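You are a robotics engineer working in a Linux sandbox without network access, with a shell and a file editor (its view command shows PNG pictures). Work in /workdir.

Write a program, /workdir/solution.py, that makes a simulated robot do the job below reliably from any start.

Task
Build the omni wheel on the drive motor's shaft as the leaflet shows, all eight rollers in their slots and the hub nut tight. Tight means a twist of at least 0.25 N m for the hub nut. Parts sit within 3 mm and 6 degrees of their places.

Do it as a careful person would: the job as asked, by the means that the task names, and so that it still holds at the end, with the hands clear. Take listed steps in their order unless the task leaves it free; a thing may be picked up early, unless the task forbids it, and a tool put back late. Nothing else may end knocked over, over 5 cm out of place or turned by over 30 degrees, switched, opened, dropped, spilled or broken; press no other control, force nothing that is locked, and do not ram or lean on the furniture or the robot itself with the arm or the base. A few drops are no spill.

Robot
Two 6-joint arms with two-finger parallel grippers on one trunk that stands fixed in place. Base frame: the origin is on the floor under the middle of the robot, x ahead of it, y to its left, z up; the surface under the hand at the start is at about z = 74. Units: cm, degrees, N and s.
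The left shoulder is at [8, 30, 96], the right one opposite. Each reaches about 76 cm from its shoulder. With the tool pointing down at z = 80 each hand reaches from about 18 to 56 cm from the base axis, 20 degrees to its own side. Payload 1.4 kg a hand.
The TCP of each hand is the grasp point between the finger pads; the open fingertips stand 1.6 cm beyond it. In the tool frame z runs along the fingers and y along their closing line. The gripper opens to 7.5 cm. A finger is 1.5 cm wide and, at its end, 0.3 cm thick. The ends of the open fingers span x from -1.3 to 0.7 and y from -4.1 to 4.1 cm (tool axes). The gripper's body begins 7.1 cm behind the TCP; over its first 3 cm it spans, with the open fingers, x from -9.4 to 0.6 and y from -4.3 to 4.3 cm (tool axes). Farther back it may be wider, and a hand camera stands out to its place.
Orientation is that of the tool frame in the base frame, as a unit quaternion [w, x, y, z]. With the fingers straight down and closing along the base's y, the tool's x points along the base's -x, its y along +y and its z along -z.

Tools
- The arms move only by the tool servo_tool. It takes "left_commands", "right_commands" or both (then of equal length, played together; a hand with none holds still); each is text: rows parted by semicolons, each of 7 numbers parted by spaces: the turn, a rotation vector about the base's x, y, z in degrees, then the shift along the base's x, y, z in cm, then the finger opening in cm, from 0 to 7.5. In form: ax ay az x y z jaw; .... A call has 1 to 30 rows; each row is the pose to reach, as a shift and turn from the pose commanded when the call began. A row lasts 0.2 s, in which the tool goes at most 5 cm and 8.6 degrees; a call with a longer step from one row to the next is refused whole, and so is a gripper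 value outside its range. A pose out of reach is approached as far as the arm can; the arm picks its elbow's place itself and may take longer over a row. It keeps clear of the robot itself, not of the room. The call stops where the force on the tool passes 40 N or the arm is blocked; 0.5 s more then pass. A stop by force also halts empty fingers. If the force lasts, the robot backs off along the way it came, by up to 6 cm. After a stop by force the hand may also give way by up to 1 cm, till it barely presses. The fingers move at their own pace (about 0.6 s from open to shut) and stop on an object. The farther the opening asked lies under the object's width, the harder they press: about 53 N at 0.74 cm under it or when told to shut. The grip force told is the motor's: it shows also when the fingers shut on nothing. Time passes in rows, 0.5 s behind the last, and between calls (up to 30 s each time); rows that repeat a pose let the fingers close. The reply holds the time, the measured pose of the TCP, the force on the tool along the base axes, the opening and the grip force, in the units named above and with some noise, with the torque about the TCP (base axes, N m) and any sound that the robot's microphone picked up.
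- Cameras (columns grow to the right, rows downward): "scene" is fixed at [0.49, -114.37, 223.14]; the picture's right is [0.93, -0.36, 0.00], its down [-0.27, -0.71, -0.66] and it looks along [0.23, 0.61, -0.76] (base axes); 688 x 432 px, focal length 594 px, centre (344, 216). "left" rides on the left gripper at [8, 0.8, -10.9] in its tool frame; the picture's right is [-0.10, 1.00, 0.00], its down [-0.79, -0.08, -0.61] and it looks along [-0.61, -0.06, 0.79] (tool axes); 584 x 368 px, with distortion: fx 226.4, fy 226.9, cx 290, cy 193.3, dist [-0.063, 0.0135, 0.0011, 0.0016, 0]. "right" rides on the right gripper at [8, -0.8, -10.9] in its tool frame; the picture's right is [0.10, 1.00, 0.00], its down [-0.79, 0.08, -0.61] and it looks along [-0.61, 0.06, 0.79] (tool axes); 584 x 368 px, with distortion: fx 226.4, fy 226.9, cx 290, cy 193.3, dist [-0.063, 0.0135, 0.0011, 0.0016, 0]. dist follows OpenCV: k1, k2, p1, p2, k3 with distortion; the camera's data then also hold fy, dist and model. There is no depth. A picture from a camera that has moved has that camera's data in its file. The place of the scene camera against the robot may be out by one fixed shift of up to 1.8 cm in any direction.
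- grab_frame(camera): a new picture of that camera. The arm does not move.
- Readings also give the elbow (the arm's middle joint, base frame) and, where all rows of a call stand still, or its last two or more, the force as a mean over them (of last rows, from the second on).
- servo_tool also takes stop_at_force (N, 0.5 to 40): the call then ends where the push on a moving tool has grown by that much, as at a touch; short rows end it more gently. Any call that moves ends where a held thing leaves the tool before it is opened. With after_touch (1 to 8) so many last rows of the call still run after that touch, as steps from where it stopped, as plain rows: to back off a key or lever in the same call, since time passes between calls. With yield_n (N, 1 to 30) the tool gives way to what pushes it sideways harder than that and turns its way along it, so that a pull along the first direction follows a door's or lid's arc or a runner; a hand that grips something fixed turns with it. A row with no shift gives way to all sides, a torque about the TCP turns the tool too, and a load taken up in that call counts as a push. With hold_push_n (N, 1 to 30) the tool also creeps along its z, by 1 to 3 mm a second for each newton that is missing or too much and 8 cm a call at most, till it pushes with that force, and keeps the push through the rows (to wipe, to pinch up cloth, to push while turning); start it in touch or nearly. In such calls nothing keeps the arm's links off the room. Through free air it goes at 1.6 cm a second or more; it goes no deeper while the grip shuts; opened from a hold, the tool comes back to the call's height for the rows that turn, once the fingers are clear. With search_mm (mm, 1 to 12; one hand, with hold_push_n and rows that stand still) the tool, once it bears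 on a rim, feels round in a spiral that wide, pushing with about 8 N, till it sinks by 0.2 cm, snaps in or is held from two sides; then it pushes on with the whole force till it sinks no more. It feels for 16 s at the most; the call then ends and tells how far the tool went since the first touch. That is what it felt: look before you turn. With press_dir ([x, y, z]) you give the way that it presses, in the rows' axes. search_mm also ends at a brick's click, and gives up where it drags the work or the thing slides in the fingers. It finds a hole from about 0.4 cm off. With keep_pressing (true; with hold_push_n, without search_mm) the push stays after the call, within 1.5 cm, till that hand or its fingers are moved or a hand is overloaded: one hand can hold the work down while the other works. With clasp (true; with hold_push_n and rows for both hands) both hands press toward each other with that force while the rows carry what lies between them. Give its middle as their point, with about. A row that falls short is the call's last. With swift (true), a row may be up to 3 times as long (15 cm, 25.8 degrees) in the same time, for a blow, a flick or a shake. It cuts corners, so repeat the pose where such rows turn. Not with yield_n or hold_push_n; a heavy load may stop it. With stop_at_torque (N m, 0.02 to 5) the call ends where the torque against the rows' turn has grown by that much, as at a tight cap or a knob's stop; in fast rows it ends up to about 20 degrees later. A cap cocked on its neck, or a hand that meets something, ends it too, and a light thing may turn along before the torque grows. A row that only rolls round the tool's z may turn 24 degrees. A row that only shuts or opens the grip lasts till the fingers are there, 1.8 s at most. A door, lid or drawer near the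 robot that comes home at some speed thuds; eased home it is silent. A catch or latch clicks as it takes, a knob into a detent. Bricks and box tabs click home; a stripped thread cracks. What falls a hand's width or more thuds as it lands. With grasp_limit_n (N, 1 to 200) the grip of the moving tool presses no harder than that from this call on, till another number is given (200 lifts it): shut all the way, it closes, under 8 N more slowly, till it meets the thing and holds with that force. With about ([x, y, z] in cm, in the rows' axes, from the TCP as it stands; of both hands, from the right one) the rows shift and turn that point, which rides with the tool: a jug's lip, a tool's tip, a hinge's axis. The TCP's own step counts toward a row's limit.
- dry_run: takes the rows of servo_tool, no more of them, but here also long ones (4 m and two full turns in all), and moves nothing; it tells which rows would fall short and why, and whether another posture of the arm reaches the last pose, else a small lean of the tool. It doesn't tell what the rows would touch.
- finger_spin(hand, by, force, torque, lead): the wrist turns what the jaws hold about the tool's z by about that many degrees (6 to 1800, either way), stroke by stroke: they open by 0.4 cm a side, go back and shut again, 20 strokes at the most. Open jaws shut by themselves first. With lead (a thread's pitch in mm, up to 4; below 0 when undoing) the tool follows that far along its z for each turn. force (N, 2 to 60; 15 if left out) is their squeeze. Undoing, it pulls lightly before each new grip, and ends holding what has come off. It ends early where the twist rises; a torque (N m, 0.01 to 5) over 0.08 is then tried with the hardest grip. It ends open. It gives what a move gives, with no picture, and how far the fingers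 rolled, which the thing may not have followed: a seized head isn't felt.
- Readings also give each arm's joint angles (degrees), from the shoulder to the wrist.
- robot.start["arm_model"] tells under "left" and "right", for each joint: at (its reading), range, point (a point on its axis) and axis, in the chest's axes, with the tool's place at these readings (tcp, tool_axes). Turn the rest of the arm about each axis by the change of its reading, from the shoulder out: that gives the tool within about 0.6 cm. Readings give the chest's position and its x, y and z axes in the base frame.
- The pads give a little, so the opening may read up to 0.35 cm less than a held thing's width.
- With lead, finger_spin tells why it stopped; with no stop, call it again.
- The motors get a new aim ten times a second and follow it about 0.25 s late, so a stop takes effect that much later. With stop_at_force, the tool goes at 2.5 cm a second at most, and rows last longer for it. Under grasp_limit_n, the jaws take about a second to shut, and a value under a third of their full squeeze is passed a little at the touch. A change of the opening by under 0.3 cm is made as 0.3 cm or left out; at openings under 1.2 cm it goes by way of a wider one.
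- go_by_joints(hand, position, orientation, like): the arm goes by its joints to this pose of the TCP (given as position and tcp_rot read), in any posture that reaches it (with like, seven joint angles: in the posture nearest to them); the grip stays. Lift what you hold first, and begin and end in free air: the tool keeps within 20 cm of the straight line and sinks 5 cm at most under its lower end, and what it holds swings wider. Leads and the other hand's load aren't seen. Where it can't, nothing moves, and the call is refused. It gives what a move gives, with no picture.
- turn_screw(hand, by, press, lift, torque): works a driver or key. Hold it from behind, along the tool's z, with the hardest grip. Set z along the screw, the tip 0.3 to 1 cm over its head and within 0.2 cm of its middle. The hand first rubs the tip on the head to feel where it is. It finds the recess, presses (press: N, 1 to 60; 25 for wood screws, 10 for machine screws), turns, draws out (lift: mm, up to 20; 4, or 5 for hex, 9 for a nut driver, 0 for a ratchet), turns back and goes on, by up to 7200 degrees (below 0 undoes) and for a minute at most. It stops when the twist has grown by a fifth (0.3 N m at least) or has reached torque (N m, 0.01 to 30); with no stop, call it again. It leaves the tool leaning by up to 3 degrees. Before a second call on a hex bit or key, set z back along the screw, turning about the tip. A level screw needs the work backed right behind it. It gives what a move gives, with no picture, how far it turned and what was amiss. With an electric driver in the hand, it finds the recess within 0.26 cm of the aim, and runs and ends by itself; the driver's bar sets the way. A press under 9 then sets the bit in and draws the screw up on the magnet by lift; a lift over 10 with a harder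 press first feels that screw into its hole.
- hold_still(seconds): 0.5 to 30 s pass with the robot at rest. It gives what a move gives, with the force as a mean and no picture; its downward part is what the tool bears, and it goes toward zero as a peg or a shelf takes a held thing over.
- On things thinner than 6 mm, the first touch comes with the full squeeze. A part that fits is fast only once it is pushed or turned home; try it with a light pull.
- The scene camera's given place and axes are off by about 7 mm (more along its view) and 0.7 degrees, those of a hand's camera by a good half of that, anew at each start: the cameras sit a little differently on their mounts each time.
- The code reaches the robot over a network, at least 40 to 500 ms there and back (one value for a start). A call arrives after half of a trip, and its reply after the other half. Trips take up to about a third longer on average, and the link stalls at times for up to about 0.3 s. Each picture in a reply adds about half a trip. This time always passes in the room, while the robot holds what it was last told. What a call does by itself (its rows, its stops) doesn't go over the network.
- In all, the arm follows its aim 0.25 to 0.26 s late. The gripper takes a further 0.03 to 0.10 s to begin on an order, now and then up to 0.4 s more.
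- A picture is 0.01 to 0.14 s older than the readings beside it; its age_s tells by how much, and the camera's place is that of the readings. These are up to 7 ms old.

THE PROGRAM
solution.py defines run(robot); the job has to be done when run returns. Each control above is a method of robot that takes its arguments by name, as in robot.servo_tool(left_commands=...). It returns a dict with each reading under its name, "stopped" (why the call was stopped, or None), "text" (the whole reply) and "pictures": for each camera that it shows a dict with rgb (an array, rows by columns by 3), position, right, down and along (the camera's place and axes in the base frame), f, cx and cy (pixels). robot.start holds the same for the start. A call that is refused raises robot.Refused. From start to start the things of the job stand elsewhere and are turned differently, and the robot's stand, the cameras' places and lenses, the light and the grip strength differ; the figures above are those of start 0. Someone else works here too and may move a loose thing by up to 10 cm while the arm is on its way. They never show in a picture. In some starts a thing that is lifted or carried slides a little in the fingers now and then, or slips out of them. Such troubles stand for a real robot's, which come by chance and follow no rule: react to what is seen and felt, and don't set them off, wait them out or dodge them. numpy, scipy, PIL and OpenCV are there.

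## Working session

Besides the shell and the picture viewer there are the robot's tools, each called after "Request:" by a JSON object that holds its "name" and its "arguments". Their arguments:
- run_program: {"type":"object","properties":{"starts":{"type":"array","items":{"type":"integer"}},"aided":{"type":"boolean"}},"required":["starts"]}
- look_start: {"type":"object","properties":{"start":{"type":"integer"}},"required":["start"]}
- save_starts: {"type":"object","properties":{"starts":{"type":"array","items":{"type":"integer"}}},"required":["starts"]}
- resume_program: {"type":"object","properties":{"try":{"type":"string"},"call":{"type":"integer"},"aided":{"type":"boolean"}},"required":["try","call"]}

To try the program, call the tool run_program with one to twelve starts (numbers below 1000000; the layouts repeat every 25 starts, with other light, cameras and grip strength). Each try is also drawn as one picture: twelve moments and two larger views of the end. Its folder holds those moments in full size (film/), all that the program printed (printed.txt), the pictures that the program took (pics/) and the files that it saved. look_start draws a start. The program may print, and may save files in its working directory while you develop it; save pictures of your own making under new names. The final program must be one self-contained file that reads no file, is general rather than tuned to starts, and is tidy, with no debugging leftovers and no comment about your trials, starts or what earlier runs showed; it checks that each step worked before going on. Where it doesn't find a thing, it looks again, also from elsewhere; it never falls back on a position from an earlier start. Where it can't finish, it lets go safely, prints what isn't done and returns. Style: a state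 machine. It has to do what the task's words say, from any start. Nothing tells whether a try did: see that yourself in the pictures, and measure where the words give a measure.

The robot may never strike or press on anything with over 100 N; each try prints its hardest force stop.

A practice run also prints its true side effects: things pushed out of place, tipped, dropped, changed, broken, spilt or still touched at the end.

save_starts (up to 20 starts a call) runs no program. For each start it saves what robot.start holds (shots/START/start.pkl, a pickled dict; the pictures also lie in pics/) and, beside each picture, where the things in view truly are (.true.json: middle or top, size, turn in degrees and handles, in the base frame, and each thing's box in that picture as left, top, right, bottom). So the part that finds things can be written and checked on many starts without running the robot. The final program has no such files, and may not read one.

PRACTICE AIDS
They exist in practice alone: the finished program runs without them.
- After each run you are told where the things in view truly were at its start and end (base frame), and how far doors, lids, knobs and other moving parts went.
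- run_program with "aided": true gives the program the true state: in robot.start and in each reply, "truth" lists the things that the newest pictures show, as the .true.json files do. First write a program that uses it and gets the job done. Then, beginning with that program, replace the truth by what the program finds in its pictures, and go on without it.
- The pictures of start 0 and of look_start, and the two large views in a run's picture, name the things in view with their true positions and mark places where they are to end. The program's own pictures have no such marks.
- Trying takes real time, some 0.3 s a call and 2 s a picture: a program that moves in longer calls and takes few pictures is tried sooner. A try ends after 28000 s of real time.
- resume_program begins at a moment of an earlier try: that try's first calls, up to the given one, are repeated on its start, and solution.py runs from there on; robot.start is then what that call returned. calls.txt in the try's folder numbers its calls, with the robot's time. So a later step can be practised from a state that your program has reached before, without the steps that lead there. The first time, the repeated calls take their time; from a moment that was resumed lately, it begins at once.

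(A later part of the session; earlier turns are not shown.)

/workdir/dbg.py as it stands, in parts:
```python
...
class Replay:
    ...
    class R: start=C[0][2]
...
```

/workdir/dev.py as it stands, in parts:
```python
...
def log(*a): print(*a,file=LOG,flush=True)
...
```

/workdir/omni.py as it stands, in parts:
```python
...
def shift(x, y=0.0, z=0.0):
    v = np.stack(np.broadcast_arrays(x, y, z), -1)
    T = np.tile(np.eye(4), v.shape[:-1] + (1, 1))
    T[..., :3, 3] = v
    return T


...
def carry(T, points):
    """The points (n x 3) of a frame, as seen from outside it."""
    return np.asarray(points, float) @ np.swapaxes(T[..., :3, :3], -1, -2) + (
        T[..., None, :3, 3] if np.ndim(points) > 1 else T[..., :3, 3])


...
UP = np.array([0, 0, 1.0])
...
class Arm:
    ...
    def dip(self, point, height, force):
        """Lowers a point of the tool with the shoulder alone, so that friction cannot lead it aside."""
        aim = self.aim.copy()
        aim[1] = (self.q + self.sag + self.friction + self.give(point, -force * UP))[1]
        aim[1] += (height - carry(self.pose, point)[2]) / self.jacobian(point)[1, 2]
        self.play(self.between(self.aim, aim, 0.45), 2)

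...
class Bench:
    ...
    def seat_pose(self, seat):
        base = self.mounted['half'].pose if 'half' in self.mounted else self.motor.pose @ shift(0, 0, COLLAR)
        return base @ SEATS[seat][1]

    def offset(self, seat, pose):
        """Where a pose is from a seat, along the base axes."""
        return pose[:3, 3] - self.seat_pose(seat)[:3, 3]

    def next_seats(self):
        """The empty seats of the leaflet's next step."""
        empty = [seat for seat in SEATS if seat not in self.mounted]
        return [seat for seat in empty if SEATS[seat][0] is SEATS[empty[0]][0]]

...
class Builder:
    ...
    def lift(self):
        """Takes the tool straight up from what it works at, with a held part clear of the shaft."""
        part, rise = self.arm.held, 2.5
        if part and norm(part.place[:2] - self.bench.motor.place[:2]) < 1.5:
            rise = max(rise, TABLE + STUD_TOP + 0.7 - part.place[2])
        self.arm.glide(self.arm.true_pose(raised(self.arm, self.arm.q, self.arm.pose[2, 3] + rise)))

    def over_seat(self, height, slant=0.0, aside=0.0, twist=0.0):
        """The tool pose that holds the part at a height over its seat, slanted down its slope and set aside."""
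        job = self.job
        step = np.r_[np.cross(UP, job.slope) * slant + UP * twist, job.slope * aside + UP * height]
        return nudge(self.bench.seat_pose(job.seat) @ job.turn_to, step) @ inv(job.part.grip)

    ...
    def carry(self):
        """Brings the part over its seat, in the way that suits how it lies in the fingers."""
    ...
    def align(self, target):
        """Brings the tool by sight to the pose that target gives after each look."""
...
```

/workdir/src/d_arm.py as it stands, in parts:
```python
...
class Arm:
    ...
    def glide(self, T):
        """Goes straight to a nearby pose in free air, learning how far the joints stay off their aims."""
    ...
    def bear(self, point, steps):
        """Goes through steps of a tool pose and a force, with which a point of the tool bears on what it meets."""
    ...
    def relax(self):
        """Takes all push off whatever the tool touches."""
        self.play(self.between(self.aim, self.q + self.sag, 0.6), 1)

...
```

```bash
cd /workdir && cat > tmp/ent.py <<'E'
import sys,re,glob
for p in sorted(glob.glob('/workdir/runs/%s_*/dev.txt'%sys.argv[1])):
    print(p[-22:]); L=open(p).read().split('\n'); job=''
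    for i,l in enumerate(L):
        if l.startswith(' job'): job=l.split()[1][0]+' '+l.split('->')[1]
        if 'ENTER' in l and (len(sys.argv)<3 or sys.argv[2] in job):
            k=i-1
            while not L[k].startswith('   dip'): k-=1
            t=k
            while 'truth' not in L[t]: t-=1
            s=k
            while '=> seen' not in L[s]: s-=1
            g=lambda l:(re.findall(r'off(\[[^\]]*\])',l)+[''])[0]
            r=re.findall(r'rot(\[[^\]]*\])',L[k])[0]
            print(l.split()[1][0],job[:11],job.split('lean')[1],L[k].split()[1],'true',g(L[t]),'seen',g(L[s]),'pre',g(L[k-1]) if k-1!=s else '','dip',g(L[k]),'sl',r.split()[1],'end',g(L[i-1]))
E
python3 tmp/ent.py 032 roller
```

```text
uns/032_start2/dev.txt
F r  roller 7  20 roll 18 91 true [0.40 0.09 1.85] seen [0.31 0.10 1.86] pre  dip [0.30 0.24 1.11] sl -6.97 end [0.26 0.28 1.07]
F r  roller 7  20 roll 18 97 true [0.40 0.10 1.95] seen [0.33 0.06 1.99] pre  dip [0.19 -0.09 0.99] sl -6.98 end [0.18 0.05 1.00]
F r  roller 7  20 roll 18 106 true [0.50 0.10 2.15] seen [0.44 0.08 2.12] pre  dip [0.33 0.01 1.02] sl -7.55 end [0.29 0.12 1.00]
F r  roller 7  20 roll 18 112 true [0.40 0.30 2.05] seen [0.34 0.25 2.00] pre  dip [0.21 0.03 0.96] sl -6.87 end [0.16 0.05 0.93]
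F r  roller 7  20 roll 18 118 true [0.10 0.10 1.95] seen [0.11 0.15 1.99] pre  dip [-0.04 -0.05 0.85] sl -6.76 end [-0.03 0.05 0.91]
T r  roller 7  20 roll 18 124 true [0.60 0.00 2.05] seen [0.53 -0.03 2.03] pre  dip [0.43 -0.09 1.16] sl -7.47 end [-0.32 0.05 0.10]
F r  roller 8  30 roll 0 144 true [0.42 -0.08 1.85] seen [0.29 -0.08 1.91] pre  dip [0.17 -0.08 1.02] sl -6.64 end [0.23 -0.03 0.97]
F r  roller 8  30 roll 0 150 true [0.49 -0.01 1.95] seen [0.35 -0.06 1.99] pre  dip [0.09 -0.06 0.92] sl -6.94 end [0.18 -0.07 0.98]
F r  roller 8  30 roll 0 156 true [0.35 -0.01 1.95] seen [0.28 -0.06 2.00] pre  dip [0.05 -0.09 0.90] sl -6.50 end [0.16 -0.10 0.98]
F r  roller 8  30 roll 0 162 true [0.64 -0.01 2.05] seen [0.54 -0.08 2.04] pre  dip [0.30 -0.08 0.96] sl -6.91 end [0.34 -0.11 1.00]
F r  roller 8  30 roll 0 172 true [0.42 0.06 2.15] seen [0.27 0.02 2.17] pre  dip [0.05 0.15 0.98] sl -6.72 end [0.12 0.16 0.95]
F r  roller 8  30 roll 0 178 true [0.57 -0.08 2.15] seen [0.43 -0.09 2.15] pre  dip [0.20 -0.10 0.94] sl -7.18 end [0.26 -0.10 0.97]
T r  roller 6  15 roll 9 210 true [0.07 -0.01 2.05] seen [0.13 0.03 2.07] pre  dip [0.08 -0.33 0.97] sl -6.94 end [-0.09 -0.08 0.02]
F r  roller 5  20 roll 0 234 true [-0.30 0.10 1.95] seen [-0.40 0.16 2.11] pre  dip [-0.23 -0.13 0.98] sl 6.59 end [-0.13 -0.03 0.91]
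F r  roller 5  20 roll 0 240 true [-0.50 0.00 2.05] seen [-0.44 0.07 2.15] pre  dip [-0.20 -0.11 1.00] sl 7.47 end [-0.21 0.01 1.00]
F r  roller 5  20 roll 0 246 true [-0.30 0.00 1.85] seen [-0.28 0.03 2.00] pre  dip [-0.13 -0.08 0.96] sl 6.02 end [-0.20 0.02 0.97]
F r  roller 5  20 roll 0 252 true [-0.50 0.10 1.95] seen [-0.57 0.14 2.06] pre  dip [-0.42 -0.04 0.99] sl 7.34 end [-0.45 0.01 1.02]
F r  roller 5  20 roll 0 258 true [-0.40 -0.10 2.05] seen [-0.47 -0.10 2.13] pre  dip [-0.30 -0.23 0.95] sl 7.17 end [-0.29 -0.04 0.97]
F r  roller 5  20 roll 0 264 true [-0.40 0.30 2.05] seen [-0.47 0.31 2.13] pre  dip [-0.28 0.05 0.97] sl 7.11 end [-0.30 0.11 0.99]
T l  roller 1  15 roll 0 295 true [0.10 -0.20 2.05] seen [0.23 -0.25 2.01] pre  dip [0.33 0.03 1.10] sl -7.95 end [-0.10 -0.03 0.07]
T l  roller 2  15 roll 0 316 true [0.14 -0.08 2.15] seen [0.20 -0.13 2.08] pre  dip [0.37 -0.00 1.24] sl -7.68 end [0.02 0.00 0.15]
T l  roller 3  15 roll 0 340 true [0.10 0.00 1.95] seen [0.14 -0.05 2.01] pre  dip [0.38 -0.09 1.20] sl -7.58 end [0.09 -0.04 0.18]
T l  roller 4  15 roll 0 362 true [0.00 0.20 1.95] seen [0.08 0.10 2.00] pre  dip [0.08 -0.02 1.24] sl -7.30 end [-0.14 -0.07 0.44]
T l  roller 5  15 roll 0 384 true [-0.10 0.10 1.95] seen [-0.13 0.13 1.94] pre  dip [-0.18 0.03 1.23] sl 6.62 end [0.21 0.04 0.37]
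T l  roller 8  15 roll 0 410 true [-0.21 -0.15 2.05] seen [-0.21 -0.07 2.11] pre  dip [-0.33 0.15 1.29] sl 7.36 end [0.11 0.14 0.25]
uns/032_start3/dev.txt
T l  roller 1  15 roll 0 120 true [0.10 0.00 1.95] seen [0.13 -0.10 1.98] pre  dip [0.25 0.11 1.09] sl -7.06 end [-0.13 0.05 0.16]
F r  roller 8  35 roll 0 152 true [0.64 0.13 1.85] seen [0.44 0.06 1.87] pre  dip [0.31 0.08 1.06] sl -7.24 end [0.34 -0.01 0.99]
F r  roller 8  35 roll 0 158 true [0.49 0.13 1.85] seen [0.35 0.05 1.81] pre  dip [0.21 0.09 1.00] sl -6.29 end [0.23 0.07 1.00]
F r  roller 8  35 roll 0 164 true [0.42 -0.08 1.85] seen [0.24 -0.12 1.87] pre  dip [-0.04 -0.00 0.90] sl -6.57 end [0.09 -0.04 0.91]
F r  roller 8  35 roll 0 170 true [0.64 0.13 2.05] seen [0.56 0.07 2.00] pre  dip [0.28 0.17 1.03] sl -7.00 end [0.36 0.15 1.04]
F r  roller 8  35 roll 0 176 true [0.35 -0.01 2.05] seen [0.26 -0.07 2.09] pre  dip [-0.18 0.02 0.84] sl -6.74 end [-0.07 -0.06 0.85]
F r  roller 8  35 roll 0 186 true [0.49 -0.15 1.95] seen [0.41 -0.22 1.97] pre  dip [0.17 -0.21 0.98] sl -7.27 end [0.24 -0.22 0.97]
F r  roller 6  15 roll 0 222 true [-0.39 0.12 1.85] seen [-0.31 0.10 1.78] pre [-0.26 0.25 2.13] dip [-0.24 0.65 2.18] sl 6.73 end [0.54 -0.14 1.19]
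T r  roller 6  15 roll 0 232 true [0.17 0.42 2.15] seen [0.17 0.42 2.09] pre [0.17 0.42 2.09] dip [0.13 0.67 1.83] sl -6.44 end [-0.15 -0.22 0.37]
T r  roller 5  20 roll 0 263 true [-0.40 0.00 1.75] seen [-0.36 0.05 1.77] pre  dip [-0.15 0.03 1.03] sl 7.11 end [0.30 -0.03 0.04]
F r  roller 7  20 roll 0 291 true [0.29 0.09 1.85] seen [0.33 0.09 1.75] pre  dip [0.16 -0.05 0.96] sl -6.14 end [-0.15 -0.02 0.85]
F r  roller 7  20 roll 0 302 true [0.30 0.20 1.95] seen [0.35 0.17 1.90] pre  dip [0.24 0.07 0.96] sl -7.05 end [0.15 0.22 0.96]
T r  roller 7  20 roll 0 311 true [0.20 -0.20 1.95] seen [0.30 -0.21 1.94] pre [0.30 -0.21 1.94] dip [0.12 -0.11 0.87] sl -7.25 end [-0.33 0.05 0.06]
T l  roller 8  15 roll 0 339 true [-0.32 -0.09 2.15] seen [-0.24 -0.07 2.21] pre  dip [-0.26 0.12 1.53] sl 7.29 end [0.13 0.06 0.19]
F l  roller 3  15 roll 6 368 true [-0.00 -0.00 2.05] seen [0.02 -0.02 2.00] pre  dip [-0.14 0.05 1.38] sl -6.22 end [-0.40 0.05 1.29]
F l  roller 3  15 roll 6 379 true [-0.39 0.08 2.05] seen [-0.41 0.07 2.03] pre  dip [-0.26 0.03 1.04] sl 7.73 end [-0.13 -0.08 0.97]
T l  roller 3  15 roll 6 385 true [0.00 0.20 2.15] seen [0.04 0.18 2.12] pre  dip [0.32 0.11 1.24] sl -7.41 end [0.00 -0.05 0.18]
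T l  roller 2  15 roll 0 413 true [0.10 0.06 2.15] seen [0.11 0.03 2.06] pre  dip [0.52 0.20 1.08] sl -8.53 end [-0.03 0.04 0.16]
T l  roller 4  15 roll 0 437 true [0.07 0.27 1.75] seen [0.09 0.23 1.85] pre  dip [0.13 0.18 1.28] sl -6.94 end [-0.18 0.02 0.49]
uns/032_start4/dev.txt
F r  roller 8  40 roll 0 99 true [0.57 -0.03 1.85] seen [0.27 -0.08 1.78] pre  dip [0.10 -0.06 1.05] sl -7.41 end [0.03 -0.07 0.97]
F r  roller 8  40 roll 0 110 true [0.67 -0.02 1.95] seen [0.47 -0.08 1.89] pre  dip [0.34 0.01 1.04] sl -7.37 end [0.23 -0.02 0.93]
F r  roller 8  40 roll 0 121 true [0.46 -0.14 2.25] seen [0.29 -0.15 2.19] pre  dip [-0.15 -0.04 0.91] sl -6.32 end [-0.09 -0.06 0.83]
F r  roller 8  40 roll 0 133 true [0.64 0.13 2.05] seen [0.46 0.09 2.05] pre  dip [0.25 0.27 1.02] sl -7.07 end [0.31 0.32 1.04]
F r  roller 8  40 roll 0 139 true [0.42 0.06 2.15] seen [0.25 0.03 2.10] pre  dip [0.04 -0.05 0.88] sl -7.08 end [0.09 -0.12 0.96]
F r  roller 8  40 roll 0 145 true [0.57 -0.08 2.05] seen [0.42 -0.14 1.95] pre  dip [0.24 -0.02 0.97] sl -6.36 end [0.16 -0.15 0.89]
T r  roller 6  15 roll 12 183 true [-0.00 0.20 1.85] seen [0.21 0.20 1.74] pre  dip [0.21 0.27 0.93] sl -6.78 end [-0.15 -0.07 0.11]
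F r  roller 5  30 roll 0 216 true [-0.50 0.10 1.85] seen [-0.39 0.06 1.79] pre  dip [-0.48 0.10 1.19] sl 7.40 end [-0.21 0.07 1.00]
T r  roller 5  30 roll 0 222 true [-0.40 0.10 1.95] seen [-0.33 0.05 1.94] pre  dip [-0.09 -0.22 1.00] sl 7.71 end [0.31 -0.05 0.09]
F r  roller 7  25 roll 0 251 true [0.40 0.10 1.75] seen [0.45 0.16 1.82] pre  dip [0.31 0.08 1.02] sl -5.94 end [0.21 0.12 1.00]
F r  roller 7  25 roll 0 257 true [0.30 0.00 1.75] seen [0.47 0.06 1.84] pre  dip [0.33 -0.13 0.92] sl -6.53 end [0.15 0.05 0.85]
F r  roller 7  25 roll 0 263 true [0.20 -0.10 1.85] seen [0.37 -0.05 1.85] pre  dip [0.30 -0.28 0.91] sl -7.26 end [0.15 0.04 0.84]
F r  roller 7  25 roll 0 269 true [0.30 0.20 1.95] seen [0.44 0.19 1.98] pre  dip [0.26 0.01 0.89] sl -7.26 end [0.17 0.09 0.91]
T r  roller 7  25 roll 0 275 true [0.10 0.00 1.85] seen [0.21 -0.01 1.94] pre  dip [0.07 -0.14 0.90] sl -7.28 end [-0.21 0.05 0.16]
T l  roller 8  15 roll 0 301 true [-0.18 -0.09 1.75] seen [-0.17 -0.12 1.79] pre  dip [-0.25 -0.04 1.17] sl 7.23 end [0.19 0.07 0.01]
F l  roller 1  10 roll 0 326 true [0.20 -0.00 1.85] seen [0.24 -0.11 1.82] pre  dip [0.26 0.03 1.04] sl -7.62 end [-0.01 0.16 0.99]
T l  roller 1  10 roll 0 334 true [-0.20 0.00 1.85] seen [-0.17 -0.10 1.86] pre  dip [-0.11 0.26 1.00] sl 6.39 end [0.31 0.11 0.18]
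T l  roller 2  15 roll 0 355 true [0.14 -0.16 2.25] seen [0.18 -0.18 2.22] pre  dip [0.21 -0.20 1.78] sl -6.45 end [-0.33 -0.40 0.47]
T l  roller 3  15 roll 0 390 true [0.00 -0.00 2.15] seen [-0.05 -0.00 2.09] pre  dip [0.13 -0.03 0.92] sl -6.90 end [-0.00 -0.01 0.20]
T l  roller 4  15 roll 0 415 true [0.26 0.18 1.95] seen [0.29 0.19 2.00] pre  dip [0.38 0.02 1.30] sl -7.64 end [-0.16 -0.04 0.39]
uns/032_start8/dev.txt
T l  roller 1  10 roll 0 98 true [-0.20 -0.10 2.15] seen [-0.17 -0.12 2.31] pre  dip [-0.12 0.05 1.28] sl 6.77 end [0.27 0.02 0.21]
F r  roller 8  35 roll 0 124 true [-0.49 -0.15 2.35] seen [-0.25 0.04 1.91] pre  dip [-0.45 0.08 0.97] sl 8.22 end [0.00 0.06 1.13]
T r  roller 8  35 roll 0 146 true [0.21 -0.08 2.35] seen [0.50 0.06 2.13] pre [0.38 -0.03 1.83] dip [0.22 -0.13 0.73] sl -7.08 end [0.14 -0.03 0.40]
T r  roller 7  20 roll 0 185 true [-0.09 0.09 2.05] seen [-0.14 0.05 2.03] pre  dip [-0.37 -0.06 1.17] sl 7.81 end [0.28 -0.40 0.55]
F r  roller 5  20 roll 0 215 true [-0.40 0.18 1.95] seen [-0.37 0.16 2.00] pre  dip [-0.32 0.05 1.16] sl 6.82 end [0.12 -0.06 0.98]
F r  roller 5  20 roll 0 221 true [-0.60 -0.01 1.85] seen [-0.44 0.00 1.95] pre  dip [-0.31 -0.09 1.13] sl 7.37 end [-0.04 -0.05 1.04]
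T r  roller 5  20 roll 0 227 true [-0.20 0.20 1.85] seen [-0.11 0.15 1.85] pre  dip [-0.01 -0.02 0.98] sl 6.59 end [0.28 -0.03 0.18]
T r  roller 6  15 roll 0 252 true [-0.21 0.13 1.95] seen [-0.26 0.11 1.86] pre  dip [-0.42 -0.23 1.02] sl 7.31 end [0.24 -0.19 0.53]
T l  roller 8  15 roll 0 294 true [-0.28 -0.22 2.05] seen [-0.38 -0.19 2.11] pre [-0.28 -0.18 2.14] dip [-0.14 -0.11 1.00] sl 7.38 end [0.08 0.05 0.11]
F l  roller 2  15 roll 0 317 true [0.39 -0.30 2.05] seen [0.38 -0.32 2.04] pre [0.38 -0.32 2.04] dip [0.49 -0.21 1.28] sl -7.73 end [0.04 -0.14 1.24]
F l  roller 2  15 roll 0 328 true [-0.39 -0.16 1.85] seen [-0.35 -0.19 1.84] pre  dip [-0.19 0.05 0.96] sl 7.14 end [-0.13 -0.07 0.90]
F l  roller 2  15 roll 0 341 true [-0.00 0.06 2.05] seen [0.11 0.05 2.03] pre  dip [0.31 0.16 1.19] sl -7.91 end [0.23 0.15 1.25]
T l  roller 2  15 roll 0 350 true [-0.39 -0.16 1.95] seen [-0.38 -0.19 1.91] pre  dip [-0.21 -0.11 1.04] sl 7.44 end [0.26 0.01 -0.13]
T l  roller 3  15 roll 0 374 true [0.10 0.00 2.15] seen [0.08 -0.02 2.11] pre  dip [0.36 -0.06 1.22] sl -8.19 end [0.08 -0.05 0.27]
T l  roller 4  15 roll 0 401 true [0.24 0.21 1.95] seen [0.20 0.22 1.88] pre  dip [0.22 0.14 1.12] sl -7.38 end [-0.10 -0.09 0.29]
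```

```bash
cd /workdir && ls runs/032_start3 | grep seat | head -4; ls runs/032_start2 | grep seat | head -3; ls runs/032_start4 | grep seat | head -3; cat > tmp/harness.py <<'E'
import sys; sys.path.insert(0,'/workdir')
import dev
from dev import *
def entry(b,dipf,down,drag,keep,h=0.1):
    job=b.job; arm,way,middle=job.arm,job.handling,job.part.grip[:3,3]
    drag=-np.sign(way.aside)*drag*job.slope
    arm.dip(middle,b.bench.seat_pose(job.seat)[2,3]+way.entry-h,dipf)
    arm.bear(middle,[(b.over_seat(way.entry-h,way.slant),drag-down*UP),
        (b.over_seat(way.entry-way.sink,way.slant),keep*drag-0.6*way.push*UP),
        (b.over_seat(way.entry-way.sink,way.slant/2),keep*drag-0.6*way.push*UP)])
    return b.bench.offset(job.seat,job.part.pose)[2]<way.entry-0.7*way.sink
def make(variants,entry=entry):
    def body(b):
        job=b.job; arm,way=job.arm,job.handling; R={v:'' for v in variants}
        for seat in b.bench.next_seats():
            job.seat=seat
            try:
                b.carry(); log(' job',arm.name,'roller ->',seat,'lean 0 roll 0')
                for job.slope in job.slopes:
                    for v in variants:
                        b.align(b.poised); ok=entry(b,*v); log('   ENTER',ok,v); R[v]+='+' if ok else '-'
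                        arm.relax(); arm.glide(shift(0,0,way.entry+0.65-b.bench.offset(job.seat,job.part.pose)[2])@arm.pose)
            except Setback: pass
            b.lift()
        for v in R: print(v,R[v])
    return body
E
cat > solution.py <<'E'
import sys; sys.path.insert(0,'/workdir/tmp')
from harness import *
V=[(1,1,2,.3),(1,.5,3,.3),(.3,.5,2,.5),(1,.5,2.5,.6)]
def run(robot): dev.run(robot,'/workdir/runs/032_start3/s0146_seat.pkl',make(V))
E
```

```text
s0060_seat.pkl
s0081_seat.pkl
s0106_seat.pkl
s0142_seat.pkl
s0062_seat.pkl
s0084_seat.pkl
s0141_seat.pkl
s0060_seat.pkl
s0088_seat.pkl
s0171_seat.pkl
```

```bash
cd /workdir; ls; cat solution.py; cat tmp/harness.py; wc -l src/*.py; df -h /workdir | tail -1
```

```text
__pycache__
build.sh
dbg.py
dev.py
dev_solution.py
kin.py
old
omni.py
pics
runs
sheet.py
shots
solution.py
src
start0
tmp
v0000.jpg
vis.py
import sys; sys.path.insert(0,'/workdir/tmp')
from harness import *
V=[(1,1,2,.3),(1,.5,3,.3),(.3,.5,2,.5),(1,.5,2.5,.6)]
def run(robot): dev.run(robot,'/workdir/runs/032_start3/s0146_seat.pkl',make(V))
import sys; sys.path.insert(0,'/workdir')
import dev
from dev import *
def entry(b,dipf,down,drag,keep,h=0.1):
    job=b.job; arm,way,middle=job.arm,job.handling,job.part.grip[:3,3]
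    drag=-np.sign(way.aside)*drag*job.slope
    arm.dip(middle,b.bench.seat_pose(job.seat)[2,3]+way.entry-h,dipf)
    arm.bear(middle,[(b.over_seat(way.entry-h,way.slant),drag-down*UP),
        (b.over_seat(way.entry-way.sink,way.slant),keep*drag-0.6*way.push*UP),
        (b.over_seat(way.entry-way.sink,way.slant/2),keep*drag-0.6*way.push*UP)])
    return b.bench.offset(job.seat,job.part.pose)[2]<way.entry-0.7*way.sink
def make(variants,entry=entry):
    def body(b):
        job=b.job; arm,way=job.arm,job.handling; R={v:'' for v in variants}
        for seat in b.bench.next_seats():
            job.seat=seat
            try:
                b.carry(); log(' job',arm.name,'roller ->',seat,'lean 0 roll 0')
                for job.slope in job.slopes:
                    for v in variants:
                        b.align(b.poised); ok=entry(b,*v); log('   ENTER',ok,v); R[v]+='+' if ok else '-'
                        arm.relax(); arm.glide(shift(0,0,way.entry+0.65-b.bench.offset(job.seat,job.part.pose)[2])@arm.pose)
            except Setback: pass
            b.lift()
        for v in R: print(v,R[v])
    return body
  107 src/a_head.py
  179 src/b_shapes.py
  242 src/c_view.py
  243 src/d_arm.py
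  216 src/e_bench.py
  241 src/f_plan.py
  442 src/g_task.py
 1670 total
/dev/vda        252G  3.6G   78G   5% /
```

```bash
cd /workdir; cat src/g_task.py
```

```text
# ---------------------------------------------------------------- the job

PARK = (45, 25, 100, 0)                                                            # bearing, reach, height, lean
SURVEY = [(15, 26, 100, 0), (-35, 26, 100, 0), (-25, 38, 98, 5), (8, 38, 98, 5)]
MORE_STATIONS = [(35, 36, 98, 10), (-5, 48, 96, 25), (-32, 50, 96, 30), (-55, 34, 98, 10)]
MOTOR_VIEWS = [(26, -50, 25, -30), (22, -20, 45, 0), (26, 10, 20, 0), (22, 40, 40, 20), (26, 60, 25, 30)]
WHEEL_VIEWS = [(18, 0, 20, 0), (18, 45, 35, 0), (18, -45, 35, 0)]                  # distance, side, slant, roll
MOST_SETBACKS = 20
THREAD_PITCH = 0.125
TIGHT = 0.7         # N m as read, which leaves room for the wrist's friction over the 0.25 N m asked


class Builder:
    """The state machine. Each state is a method that returns the next state.

    survey, then for each part: choose > fetch > carry > seat > release; then reach_nut > stroke > firm_up.
    inspect comes before the cover and at the end. A setback leads to recover, and from there through
    put_down or search back to choose.
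    """

    def __init__(self, robot):
        self.robot, self.bench = robot, Bench()
        self.arms = [Arm(robot, 'left'), Arm(robot, 'right')]
        self.arm, self.job = self.arms[0], None      # the arm at work, and its job
        self.setbacks, self.failures = 0, Counter()
        self.inspected = self.tight = False
        self.stroke_poses, self.turned = None, 0.0

    def run(self, state=None):
        state = state or self.survey
        while state and self.setbacks < MOST_SETBACKS + 4:
            try:
                state = state()
            except (Setback, self.robot.Refused, np.linalg.LinAlgError) as trouble:
                print('Setback:', trouble)
                self.setbacks += 1
                state = self.recover
        undone = ['the %s is not in place' % seat for seat in SEATS if seat not in self.bench.mounted]
        undone += [] if self.tight else ['the nut is not tight']
        print('Not done: ' + '; '.join(undone) if undone else 'The wheel is built and its nut is tight.')

    # ---- moving about and looking

    def park(self, arm):
        goal = station(arm, *PARK)
        if np.abs(arm.q - goal).max() > 6:
            arm.sweep(route(arm, goal, self.bench.things()), rest=0)

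    def travel(self, arm, goal):
        """Takes an arm to the goal joints, after the other arm has made way."""
        if arm is not self.arm:
            self.park(self.arm)
        self.arm = arm
        arm.sweep(route(arm, goal, self.bench.things()))

    def look(self):
        view = self.arm.snap()
        if self.arm.held:
            self.bench.see_held(view)
        return view

    def views_of(self, target, angles, arms=None):
        """Pictures of a place from the given angles, by the nearer arm first."""
        for arm in arms or sorted(self.arms, key=lambda arm: norm(target - arm.base) - 10 * (arm is self.arm)):
            for distance, side, slant, roll in angles:
                goal = viewpoint(arm, target, self.bench.things(), distance, side + self.variation(), slant, roll)
                if goal is not None:
                    self.travel(arm, goal)
                    yield arm.snap()

    def views_from(self, arm, stations):
        for k, (bearing, *rest) in enumerate(stations):
            arm.jaw = 7.5 - 1.5 * (k % 2)       # the fingers, at two openings, tell where the camera sits
            self.travel(arm, station(arm, bearing + self.variation(), *rest))
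            yield arm.snap()

    def variation(self):
        """Degrees by which the viewpoints change after each setback."""
        return 12 * np.sin(2.4 * self.setbacks)

    # ---- states: finding things

    def survey(self):
        """Looks over the bench with both hands, which also calibrates the arms."""
        def sight(views, shapes, sigma=spread(5, 2)):
            return [fit for view in views for shape in shapes for fit in sightings(view, new_group(shape), [], sigma)]

        views, large = [], (MOTOR, HALF, COVER, CRADLE)
        for arm in self.arms:
            arm.sweep([raised(arm, arm.q, 98.0), station(arm, *PARK)], rest=0)
        for arm in self.arms:
            own = list(self.views_from(arm, SURVEY + MORE_STATIONS * (self.setbacks > 0)))
            arm.calibrate_camera(own)
            views += own
        fits = sight(views, large)
        self.bench.map_out(self.arms, views, fits)
        close = list(self.views_of(self.bench.motor.place + 3 * UP, MOTOR_VIEWS, self.arms[::-1]))
        fits, views = fits + sight(close, large), views + close
        self.bench.map_out(self.arms, views, fits)
        self.bench.map_out(self.arms, views, fits + sight(views, [NUT], spread([1, 1, 8], 0.3)))
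        return self.choose

    def search(self):
        """Looks for a missing thing: first where it was last, then round the motor and over the whole bench."""
        bench, group = self.bench, self.bench.missing[0]
        rounds = [self.views_of(np.r_[group[0].place[:2], TABLE], [(32, 0, 25, 0), (26, 45, 35, 0)]),
                  *(self.views_from(arm, SURVEY + MORE_STATIONS) for arm in self.arms),
                  self.views_of(bench.motor.place + 3 * UP, MOTOR_VIEWS)]
        for view in (view for views in rounds for view in views):
            for fit in bench.spot(view, group)[:2]:
                fit.adopt(group)
                if group[0].shape is ROLLER:
                    group[0].pose = unrolled(group[0].pose)
                closer = islice(self.views_of(group[0].place, [(21, 0, 25, 0), (21, 40, 35, 0)]), 2)
                if any(bench.see_loose(view, group) for view in closer):
                    bench.add(bench.missing.pop(0))
                    return self.choose
        raise Setback('the %s is not to be seen' % group[0].shape.name)

    def inspect(self):
        """Looks at the wheel from several sides till every mounted part has been seen in its seat."""
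        bench = self.bench
        doubtful = {seat: [] for seat in bench.mounted}
        for view in self.views_of(bench.seat_pose('cover')[:3, 3], WHEEL_VIEWS):
            bench.see_wheel(view)
            for seat in list(doubtful):
                doubtful[seat].append(bench.see_mounted(view, seat))
                if self.is_seated(seat, doubtful[seat][-1]):
                    del doubtful[seat]
            if not doubtful:
                break
        for seat, fits in doubtful.items():
            if any(fit.seen > 12 for fit in fits):
                return self.take_back(seat, max(fits, key=lambda fit: fit.evidence))
        self.inspected = True
        return self.choose

    def is_seated(self, seat, fit):
        offset = self.bench.offset(seat, fit.pose)
        home = offset[2] < 0.3 if seat == 'nut' and self.tight else HANDLING[fit.shape].is_home(offset)
        return fit.quality > GOOD_FIT and fit.seen > 8 and home

    def take_back(self, seat, fit):
        """Gives up a mounted part that is not in its seat, so that it is mounted anew."""
        bench = self.bench
        if 'nut' in bench.mounted and (seat != 'nut' or self.turned > 0):
            print('The %s does not sit right, and the nut is already on.' % seat)
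            self.setbacks = MOST_SETBACKS
            del bench.mounted[seat]
            return self.finish
        if fit.quality > GOOD_FIT:
            fit.adopt(fit.group)
            bench.add([bench.mounted.pop(seat)])
        else:
            bench.lose(fit.group)
        raise Setback('the %s is not in its seat' % seat)

    # ---- states: mounting a part

    def choose(self):
        bench, self.job = self.bench, None
        seats = bench.next_seats()
        if self.setbacks >= MOST_SETBACKS:
            return self.finish
        if bench.missing:
            return self.search
        if not self.inspected and (seats == ['cover'] or self.tight):
            return self.inspect
        if not seats:
            return self.finish if self.tight else self.reach_nut
        self.job = plan_job(bench, self.arms, self.arm, self.failures)
        if not np.isfinite(self.job.cost):
            part = self.job.part
            bench.lose(bench.group(part))
            raise Setback('no hand can get at the %s' % part.shape.name)
        self.setbacks += self.job.seat is None
        return self.fetch

    def fetch(self):
        """Closes in on the part, looking again at each step, and lifts it."""
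        job, bench = self.job, self.bench
        arm, part, group, planned = job.arm, job.part, bench.group(job.part), job.part.pose
        arm.jaw = job.handling.opening
        self.travel(arm, raised(arm, arm.joints(backed_off(job.grasp, 2.5)), job.grasp[2, 3] + 5))
        for distance in (2.5, 0.0):
            view = self.look()
            if part.place[2] > TABLE + 5:
                bench.see_wheel(view)
            if not bench.see_loose(view, group):
                bench.lose(group)
                raise Setback('the %s is not where it was' % group[0].shape.name)
            moved = gap(part.pose, planned)
            if norm(moved[3:]) > 1.2 or (norm(moved[:3]) > 8 and part.shape is not NUT):
                raise Setback('the %s has moved' % group[0].shape.name)
            arm.glide(backed_off(job.grasp, distance))
        arm.trim(np.zeros(3), job.grasp[:3, 3], 0.12, 0.1)
        arm.shut()
        if abs(arm.width - job.handling.width) > 0.4:
            part.cradle = None
            bench.lose([part])
            raise Setback('the fingers missed the %s' % part.shape.name)
        grip = inv(job.grip)
        grip[[0, 2], 3] = (inv(arm.pose) @ part.pose)[[0, 2], 3]
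        arm.hold(part, grip)
        self.lift()
        self.look()
        return self.carry if job.seat else self.put_down

    def lift(self):
        """Takes the tool straight up from what it works at, with a held part clear of the shaft."""
        part, rise = self.arm.held, 2.5
        if part and norm(part.place[:2] - self.bench.motor.place[:2]) < 1.5:
            rise = max(rise, TABLE + STUD_TOP + 0.7 - part.place[2])
        self.arm.glide(self.arm.true_pose(raised(self.arm, self.arm.q, self.arm.pose[2, 3] + rise)))

    def over_seat(self, height, slant=0.0, aside=0.0, twist=0.0):
        """The tool pose that holds the part at a height over its seat, slanted down its slope and set aside."""
        job = self.job
        step = np.r_[np.cross(UP, job.slope) * slant + UP * twist, job.slope * aside + UP * height]
        return nudge(self.bench.seat_pose(job.seat) @ job.turn_to, step) @ inv(job.part.grip)

    def poised(self, attempt=0):
        """The tool pose from which the part is set down; later attempts scatter round the first."""
        way = self.job.handling
        scatter = rot(2, 137.0 * attempt)[:3, 0] * 0.15 * (attempt > 1)
        return self.arm.swung_up(shift(*scatter) @ self.over_seat(way.entry, way.slant, way.aside), 0.65)

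    def carry(self):
        """Brings the part over its seat, in the way that suits how it lies in the fingers."""
        job, bench = self.job, self.bench
        arm, way = job.arm, job.handling
        (cost,), (job.turn_to,) = way.rate_seating(arm, [job.part], job.seat, inv(job.part.grip)[None], bench)
        if not np.isfinite(cost):
            raise Setback('the %s cannot be seated as it is held' % job.part.shape.name)
        slopes, costs = way.slopes @ bench.seat_pose(job.seat)[:3, :3].T, []
        for job.slope in slopes:
            tool = self.poised()
            off_centre = norm(bench.offset(job.seat, tool @ job.part.grip)[:2])
            costs.append(off_centre + max(4 - arm.room(arm.joints(tool)), 0))
        job.slopes = [slopes[k] for k in np.argsort(costs)[:2] if costs[k] < min(costs) + 1.5]
        above = self.over_seat(way.hover)
        self.travel(arm, raised(arm, arm.joints(above), above[2, 3] + 1))
        if not bench.see_wheel(self.look()):
            raise Setback('the wheel is not to be seen')
        if job.part.shape is HALF:
            self.align(lambda: self.over_seat(way.hover))
        return self.seat

    def align(self, target):
        """Brings the tool by sight to the pose that target gives after each look."""
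        arm, part = self.arm, self.job.part
        arm.glide(target())
        for _ in range(3):
            self.bench.see_wheel(self.look())
            tool = target()
            miss = gap(tool @ part.grip, part.pose)
            if norm(miss[3:5]) < 0.15 and abs(miss[5]) < 0.3 and norm(miss[:3]) < 1.5:
                return
            if norm(miss[3:]) > 0.4 or norm(miss[:3]) > 1.2:
                arm.glide(tool)
            arm.trim(part.grip[:3, 3], (tool @ part.grip)[:3, 3], 0.1, 0.2)

    def seat(self):
        job = self.job
        arm, way = job.arm, job.handling
        for attempt in range(6):
            job.slope = job.slopes[attempt % len(job.slopes)]
            self.align(lambda: self.poised(attempt))
            if self.enter() and self.press_home():
                return self.release
            arm.relax()
            arm.glide(shift(0, 0, way.entry + 0.65 - self.bench.offset(job.seat, job.part.pose)[2]) @ arm.pose)
        self.inspected = False
        raise Setback('the %s does not go into its seat' % job.part.shape.name)

    def enter(self):
        """Sets the part down slanted and drags it till it catches; tells whether it then sank."""
        job = self.job
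        arm, way, middle = job.arm, job.handling, job.part.grip[:3, 3]
        drag = -np.sign(way.aside) * way.drag * job.slope
        arm.dip(middle, self.bench.seat_pose(job.seat)[2, 3] + way.entry - 0.1, 1.5)
        arm.bear(middle, [(arm.pose, drag - 1.5 * UP),
                          (self.over_seat(way.entry - way.sink, way.slant), 0.3 * drag - 0.6 * way.push * UP),
                          (self.over_seat(way.entry - way.sink, way.slant / 2), 0.3 * drag - 0.6 * way.push * UP)])
        return self.bench.offset(job.seat, job.part.pose)[2] < way.entry - 0.7 * way.sink

    def press_home(self):
        """Levels the part and presses it down, working it to and fro; tells whether it was seen at home."""
        job = self.job
        way, sideways = job.handling, np.zeros(3)
        for k, twist in enumerate((0, 2, -2, 0)):
            job.arm.bear(job.part.grip[:3, 3], [(self.over_seat(way.rest, twist=twist), sideways - way.push * UP)])
            seen = self.bench.see_wheel(self.look())
            offset = self.bench.offset(job.seat, job.part.pose)
            if seen and way.is_home(offset):
                return True
            if offset[2] > way.entry - 0.2 or norm(offset[:2]) > 0.8:
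                break
            sideways = -unit(offset * [1, 1, 0]) * (1.2 + k) * (norm(offset[:2]) > 0.15)
        return False

    def release(self):
        """Lets the part go and looks whether it stays in its seat."""
        job, bench = self.job, self.bench
        job.arm.let_go(job.handling.release)
        job.part.pose = shift(0, 0, job.handling.rest) @ bench.seat_pose(job.seat)
        bench.loose.remove(job.part)
        bench.mounted[job.seat] = job.part
        self.back_off()
        view = self.look()
        bench.see_wheel(view)
        return self.choose if self.is_seated(job.seat, bench.see_mounted(view, job.seat)) else self.inspect

    def back_off(self):
        """Draws the open fingers off a part."""
        tool = backed_off(self.arm.pose, 2.5)
        if self.arm.room(self.arm.joints(tool)) > 0:
            self.arm.glide(tool)
        else:
            self.lift()

    # ---- states: tightening the nut

    def reach_nut(self):
        arm, self.stroke_poses = plan_stroke(self.arms, self.bench.seat_pose('nut'))
        arm.jaw = HANDLING[NUT].opening
        self.travel(arm, arm.joints(shift(0, 0, 2.7) @ self.at_nut()[0]))
        self.see_nut()
        return self.stroke

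    def at_nut(self):
        """The tool poses of a stroke, at the nut's present height."""
        height = self.bench.offset('nut', self.bench.mounted['nut'].pose)[2]
        return self.bench.seat_pose('nut') @ shift(0, 0, max(height, 0)) @ self.stroke_poses

    def see_nut(self):
        view = self.look()
        if not self.bench.see_wheel(view):
            raise Setback('the wheel is not to be seen')
        fit = self.bench.see_mounted(view, 'nut')
        if fit.quality > GOOD_FIT:
            fit.adopt(fit.group)

    def grip_nut(self, force):
        arm, tool = self.arm, self.at_nut()[0]
        if norm(gap(tool, arm.pose)[3:]) > 0.5:
            arm.glide(tool)
        arm.trim(np.zeros(3), tool[:3, 3], 0.15, 0.15)
        arm.shut(force)
        if abs(arm.width - HANDLING[NUT].width) > 0.4:
            self.inspected = False
            raise Setback('the fingers missed the nut')

    def turn_back(self):
        """Opens the fingers and takes them back round the nut to the start of a stroke."""
        arm = self.arm
        arm.let_go(HANDLING[NUT].opening)
        joints = arm.joints(self.at_nut())
        arm.sweep(list(joints[:norm(joints - arm.q).argmin() + 1][::-1]), rest=2)
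        self.see_nut()

    def stroke(self):
        """Runs the nut down by one stroke, with a light grip, till it bears."""
        arm, nut = self.arm, self.bench.mounted['nut']
        if self.turned > 2 * 360 * HANDLING[NUT].rest / THREAD_PITCH:
            self.turned = 0.0
            raise Setback('the nut does not draw down')
        self.grip_nut(12)
        joints, push = arm.joints(self.at_nut()), arm.give(np.zeros(3), -UP)
        free = arm.play([b + arm.lead(a, b) + push for a, b in zip(joints, joints[1:])], 2, stop_at_torque=0.25)
        turn = 6.4 * norm(joints - arm.q).argmin()
        nut.pose = nut.pose @ rot(2, -turn) @ shift(0, 0, -THREAD_PITCH * turn / 360)
        self.turned += turn + 10
        self.turn_back()
        return self.stroke if free else self.firm_up

    def firm_up(self):
        """Turns the nut on in small steps, with the full grip, till the twist is reached."""
        arm = self.arm
        self.grip_nut(200)
        joints = arm.joints(self.at_nut()[:10])
        for goal in [q for a, b in zip(joints, joints[1:]) for q in ((a + b) / 2, b)]:
            arm.play([goal + arm.lead(arm.q, goal)], 2)
            if arm.twist > TIGHT:
                self.tight, self.inspected = True, False
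                arm.let_go(HANDLING[NUT].opening)
                self.back_off()
                return self.choose
        self.turn_back()
        return self.stroke

    # ---- states: getting out of trouble

    def recover(self):
        """Takes the hand out of where a step failed."""
        arm, part = self.arm, self.arm.held
        if self.job:
            self.failures[arm.name, self.job.seat] += not arm.slipped
        if arm.slipped:
            self.bench.lose([part])
        if arm.jaw == 0 and (arm.slipped or not part):
            arm.let_go(min(arm.width + 0.8, 7.5))
        else:
            arm.relax()
        self.lift()
        if arm.held:
            return self.put_down
        if self.bench.motor is None:
            return self.survey if self.setbacks < 3 else self.finish
        return self.choose

    def put_down(self):
        """Lays the held part on a free spot of the table, to be taken anew."""
        arm, part, bench = self.arm, self.arm.held, self.bench
        way = HANDLING[part.shape]
        self.look()
        for pose in bench.free_spots(part):
            (cost,), (turn,) = way.rate(arm, pose, inv(part.grip)[None], bench.things(), way.opening, 2.5)
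            if np.isfinite(cost):
                break
        else:
            raise Setback('there is no place to put the %s' % part.shape.name)
        self.travel(arm, arm.joints(shift(0, 0, 2.5) @ pose @ turn @ inv(part.grip)))
        self.look()
        arm.bear(part.grip[:3, 3], [(pose @ turn @ inv(part.grip), -3 * UP)])
        arm.let_go(way.opening)
        part.pose = pose
        self.back_off()
        if not bench.see_loose(self.look(), [part]):
            bench.lose([part])
        return self.choose

    def finish(self):
        """Takes the hands clear."""
        for arm in sorted(self.arms, key=lambda arm: arm is not self.arm):
            self.park(arm)


def run(robot):
    Builder(robot).run()
```

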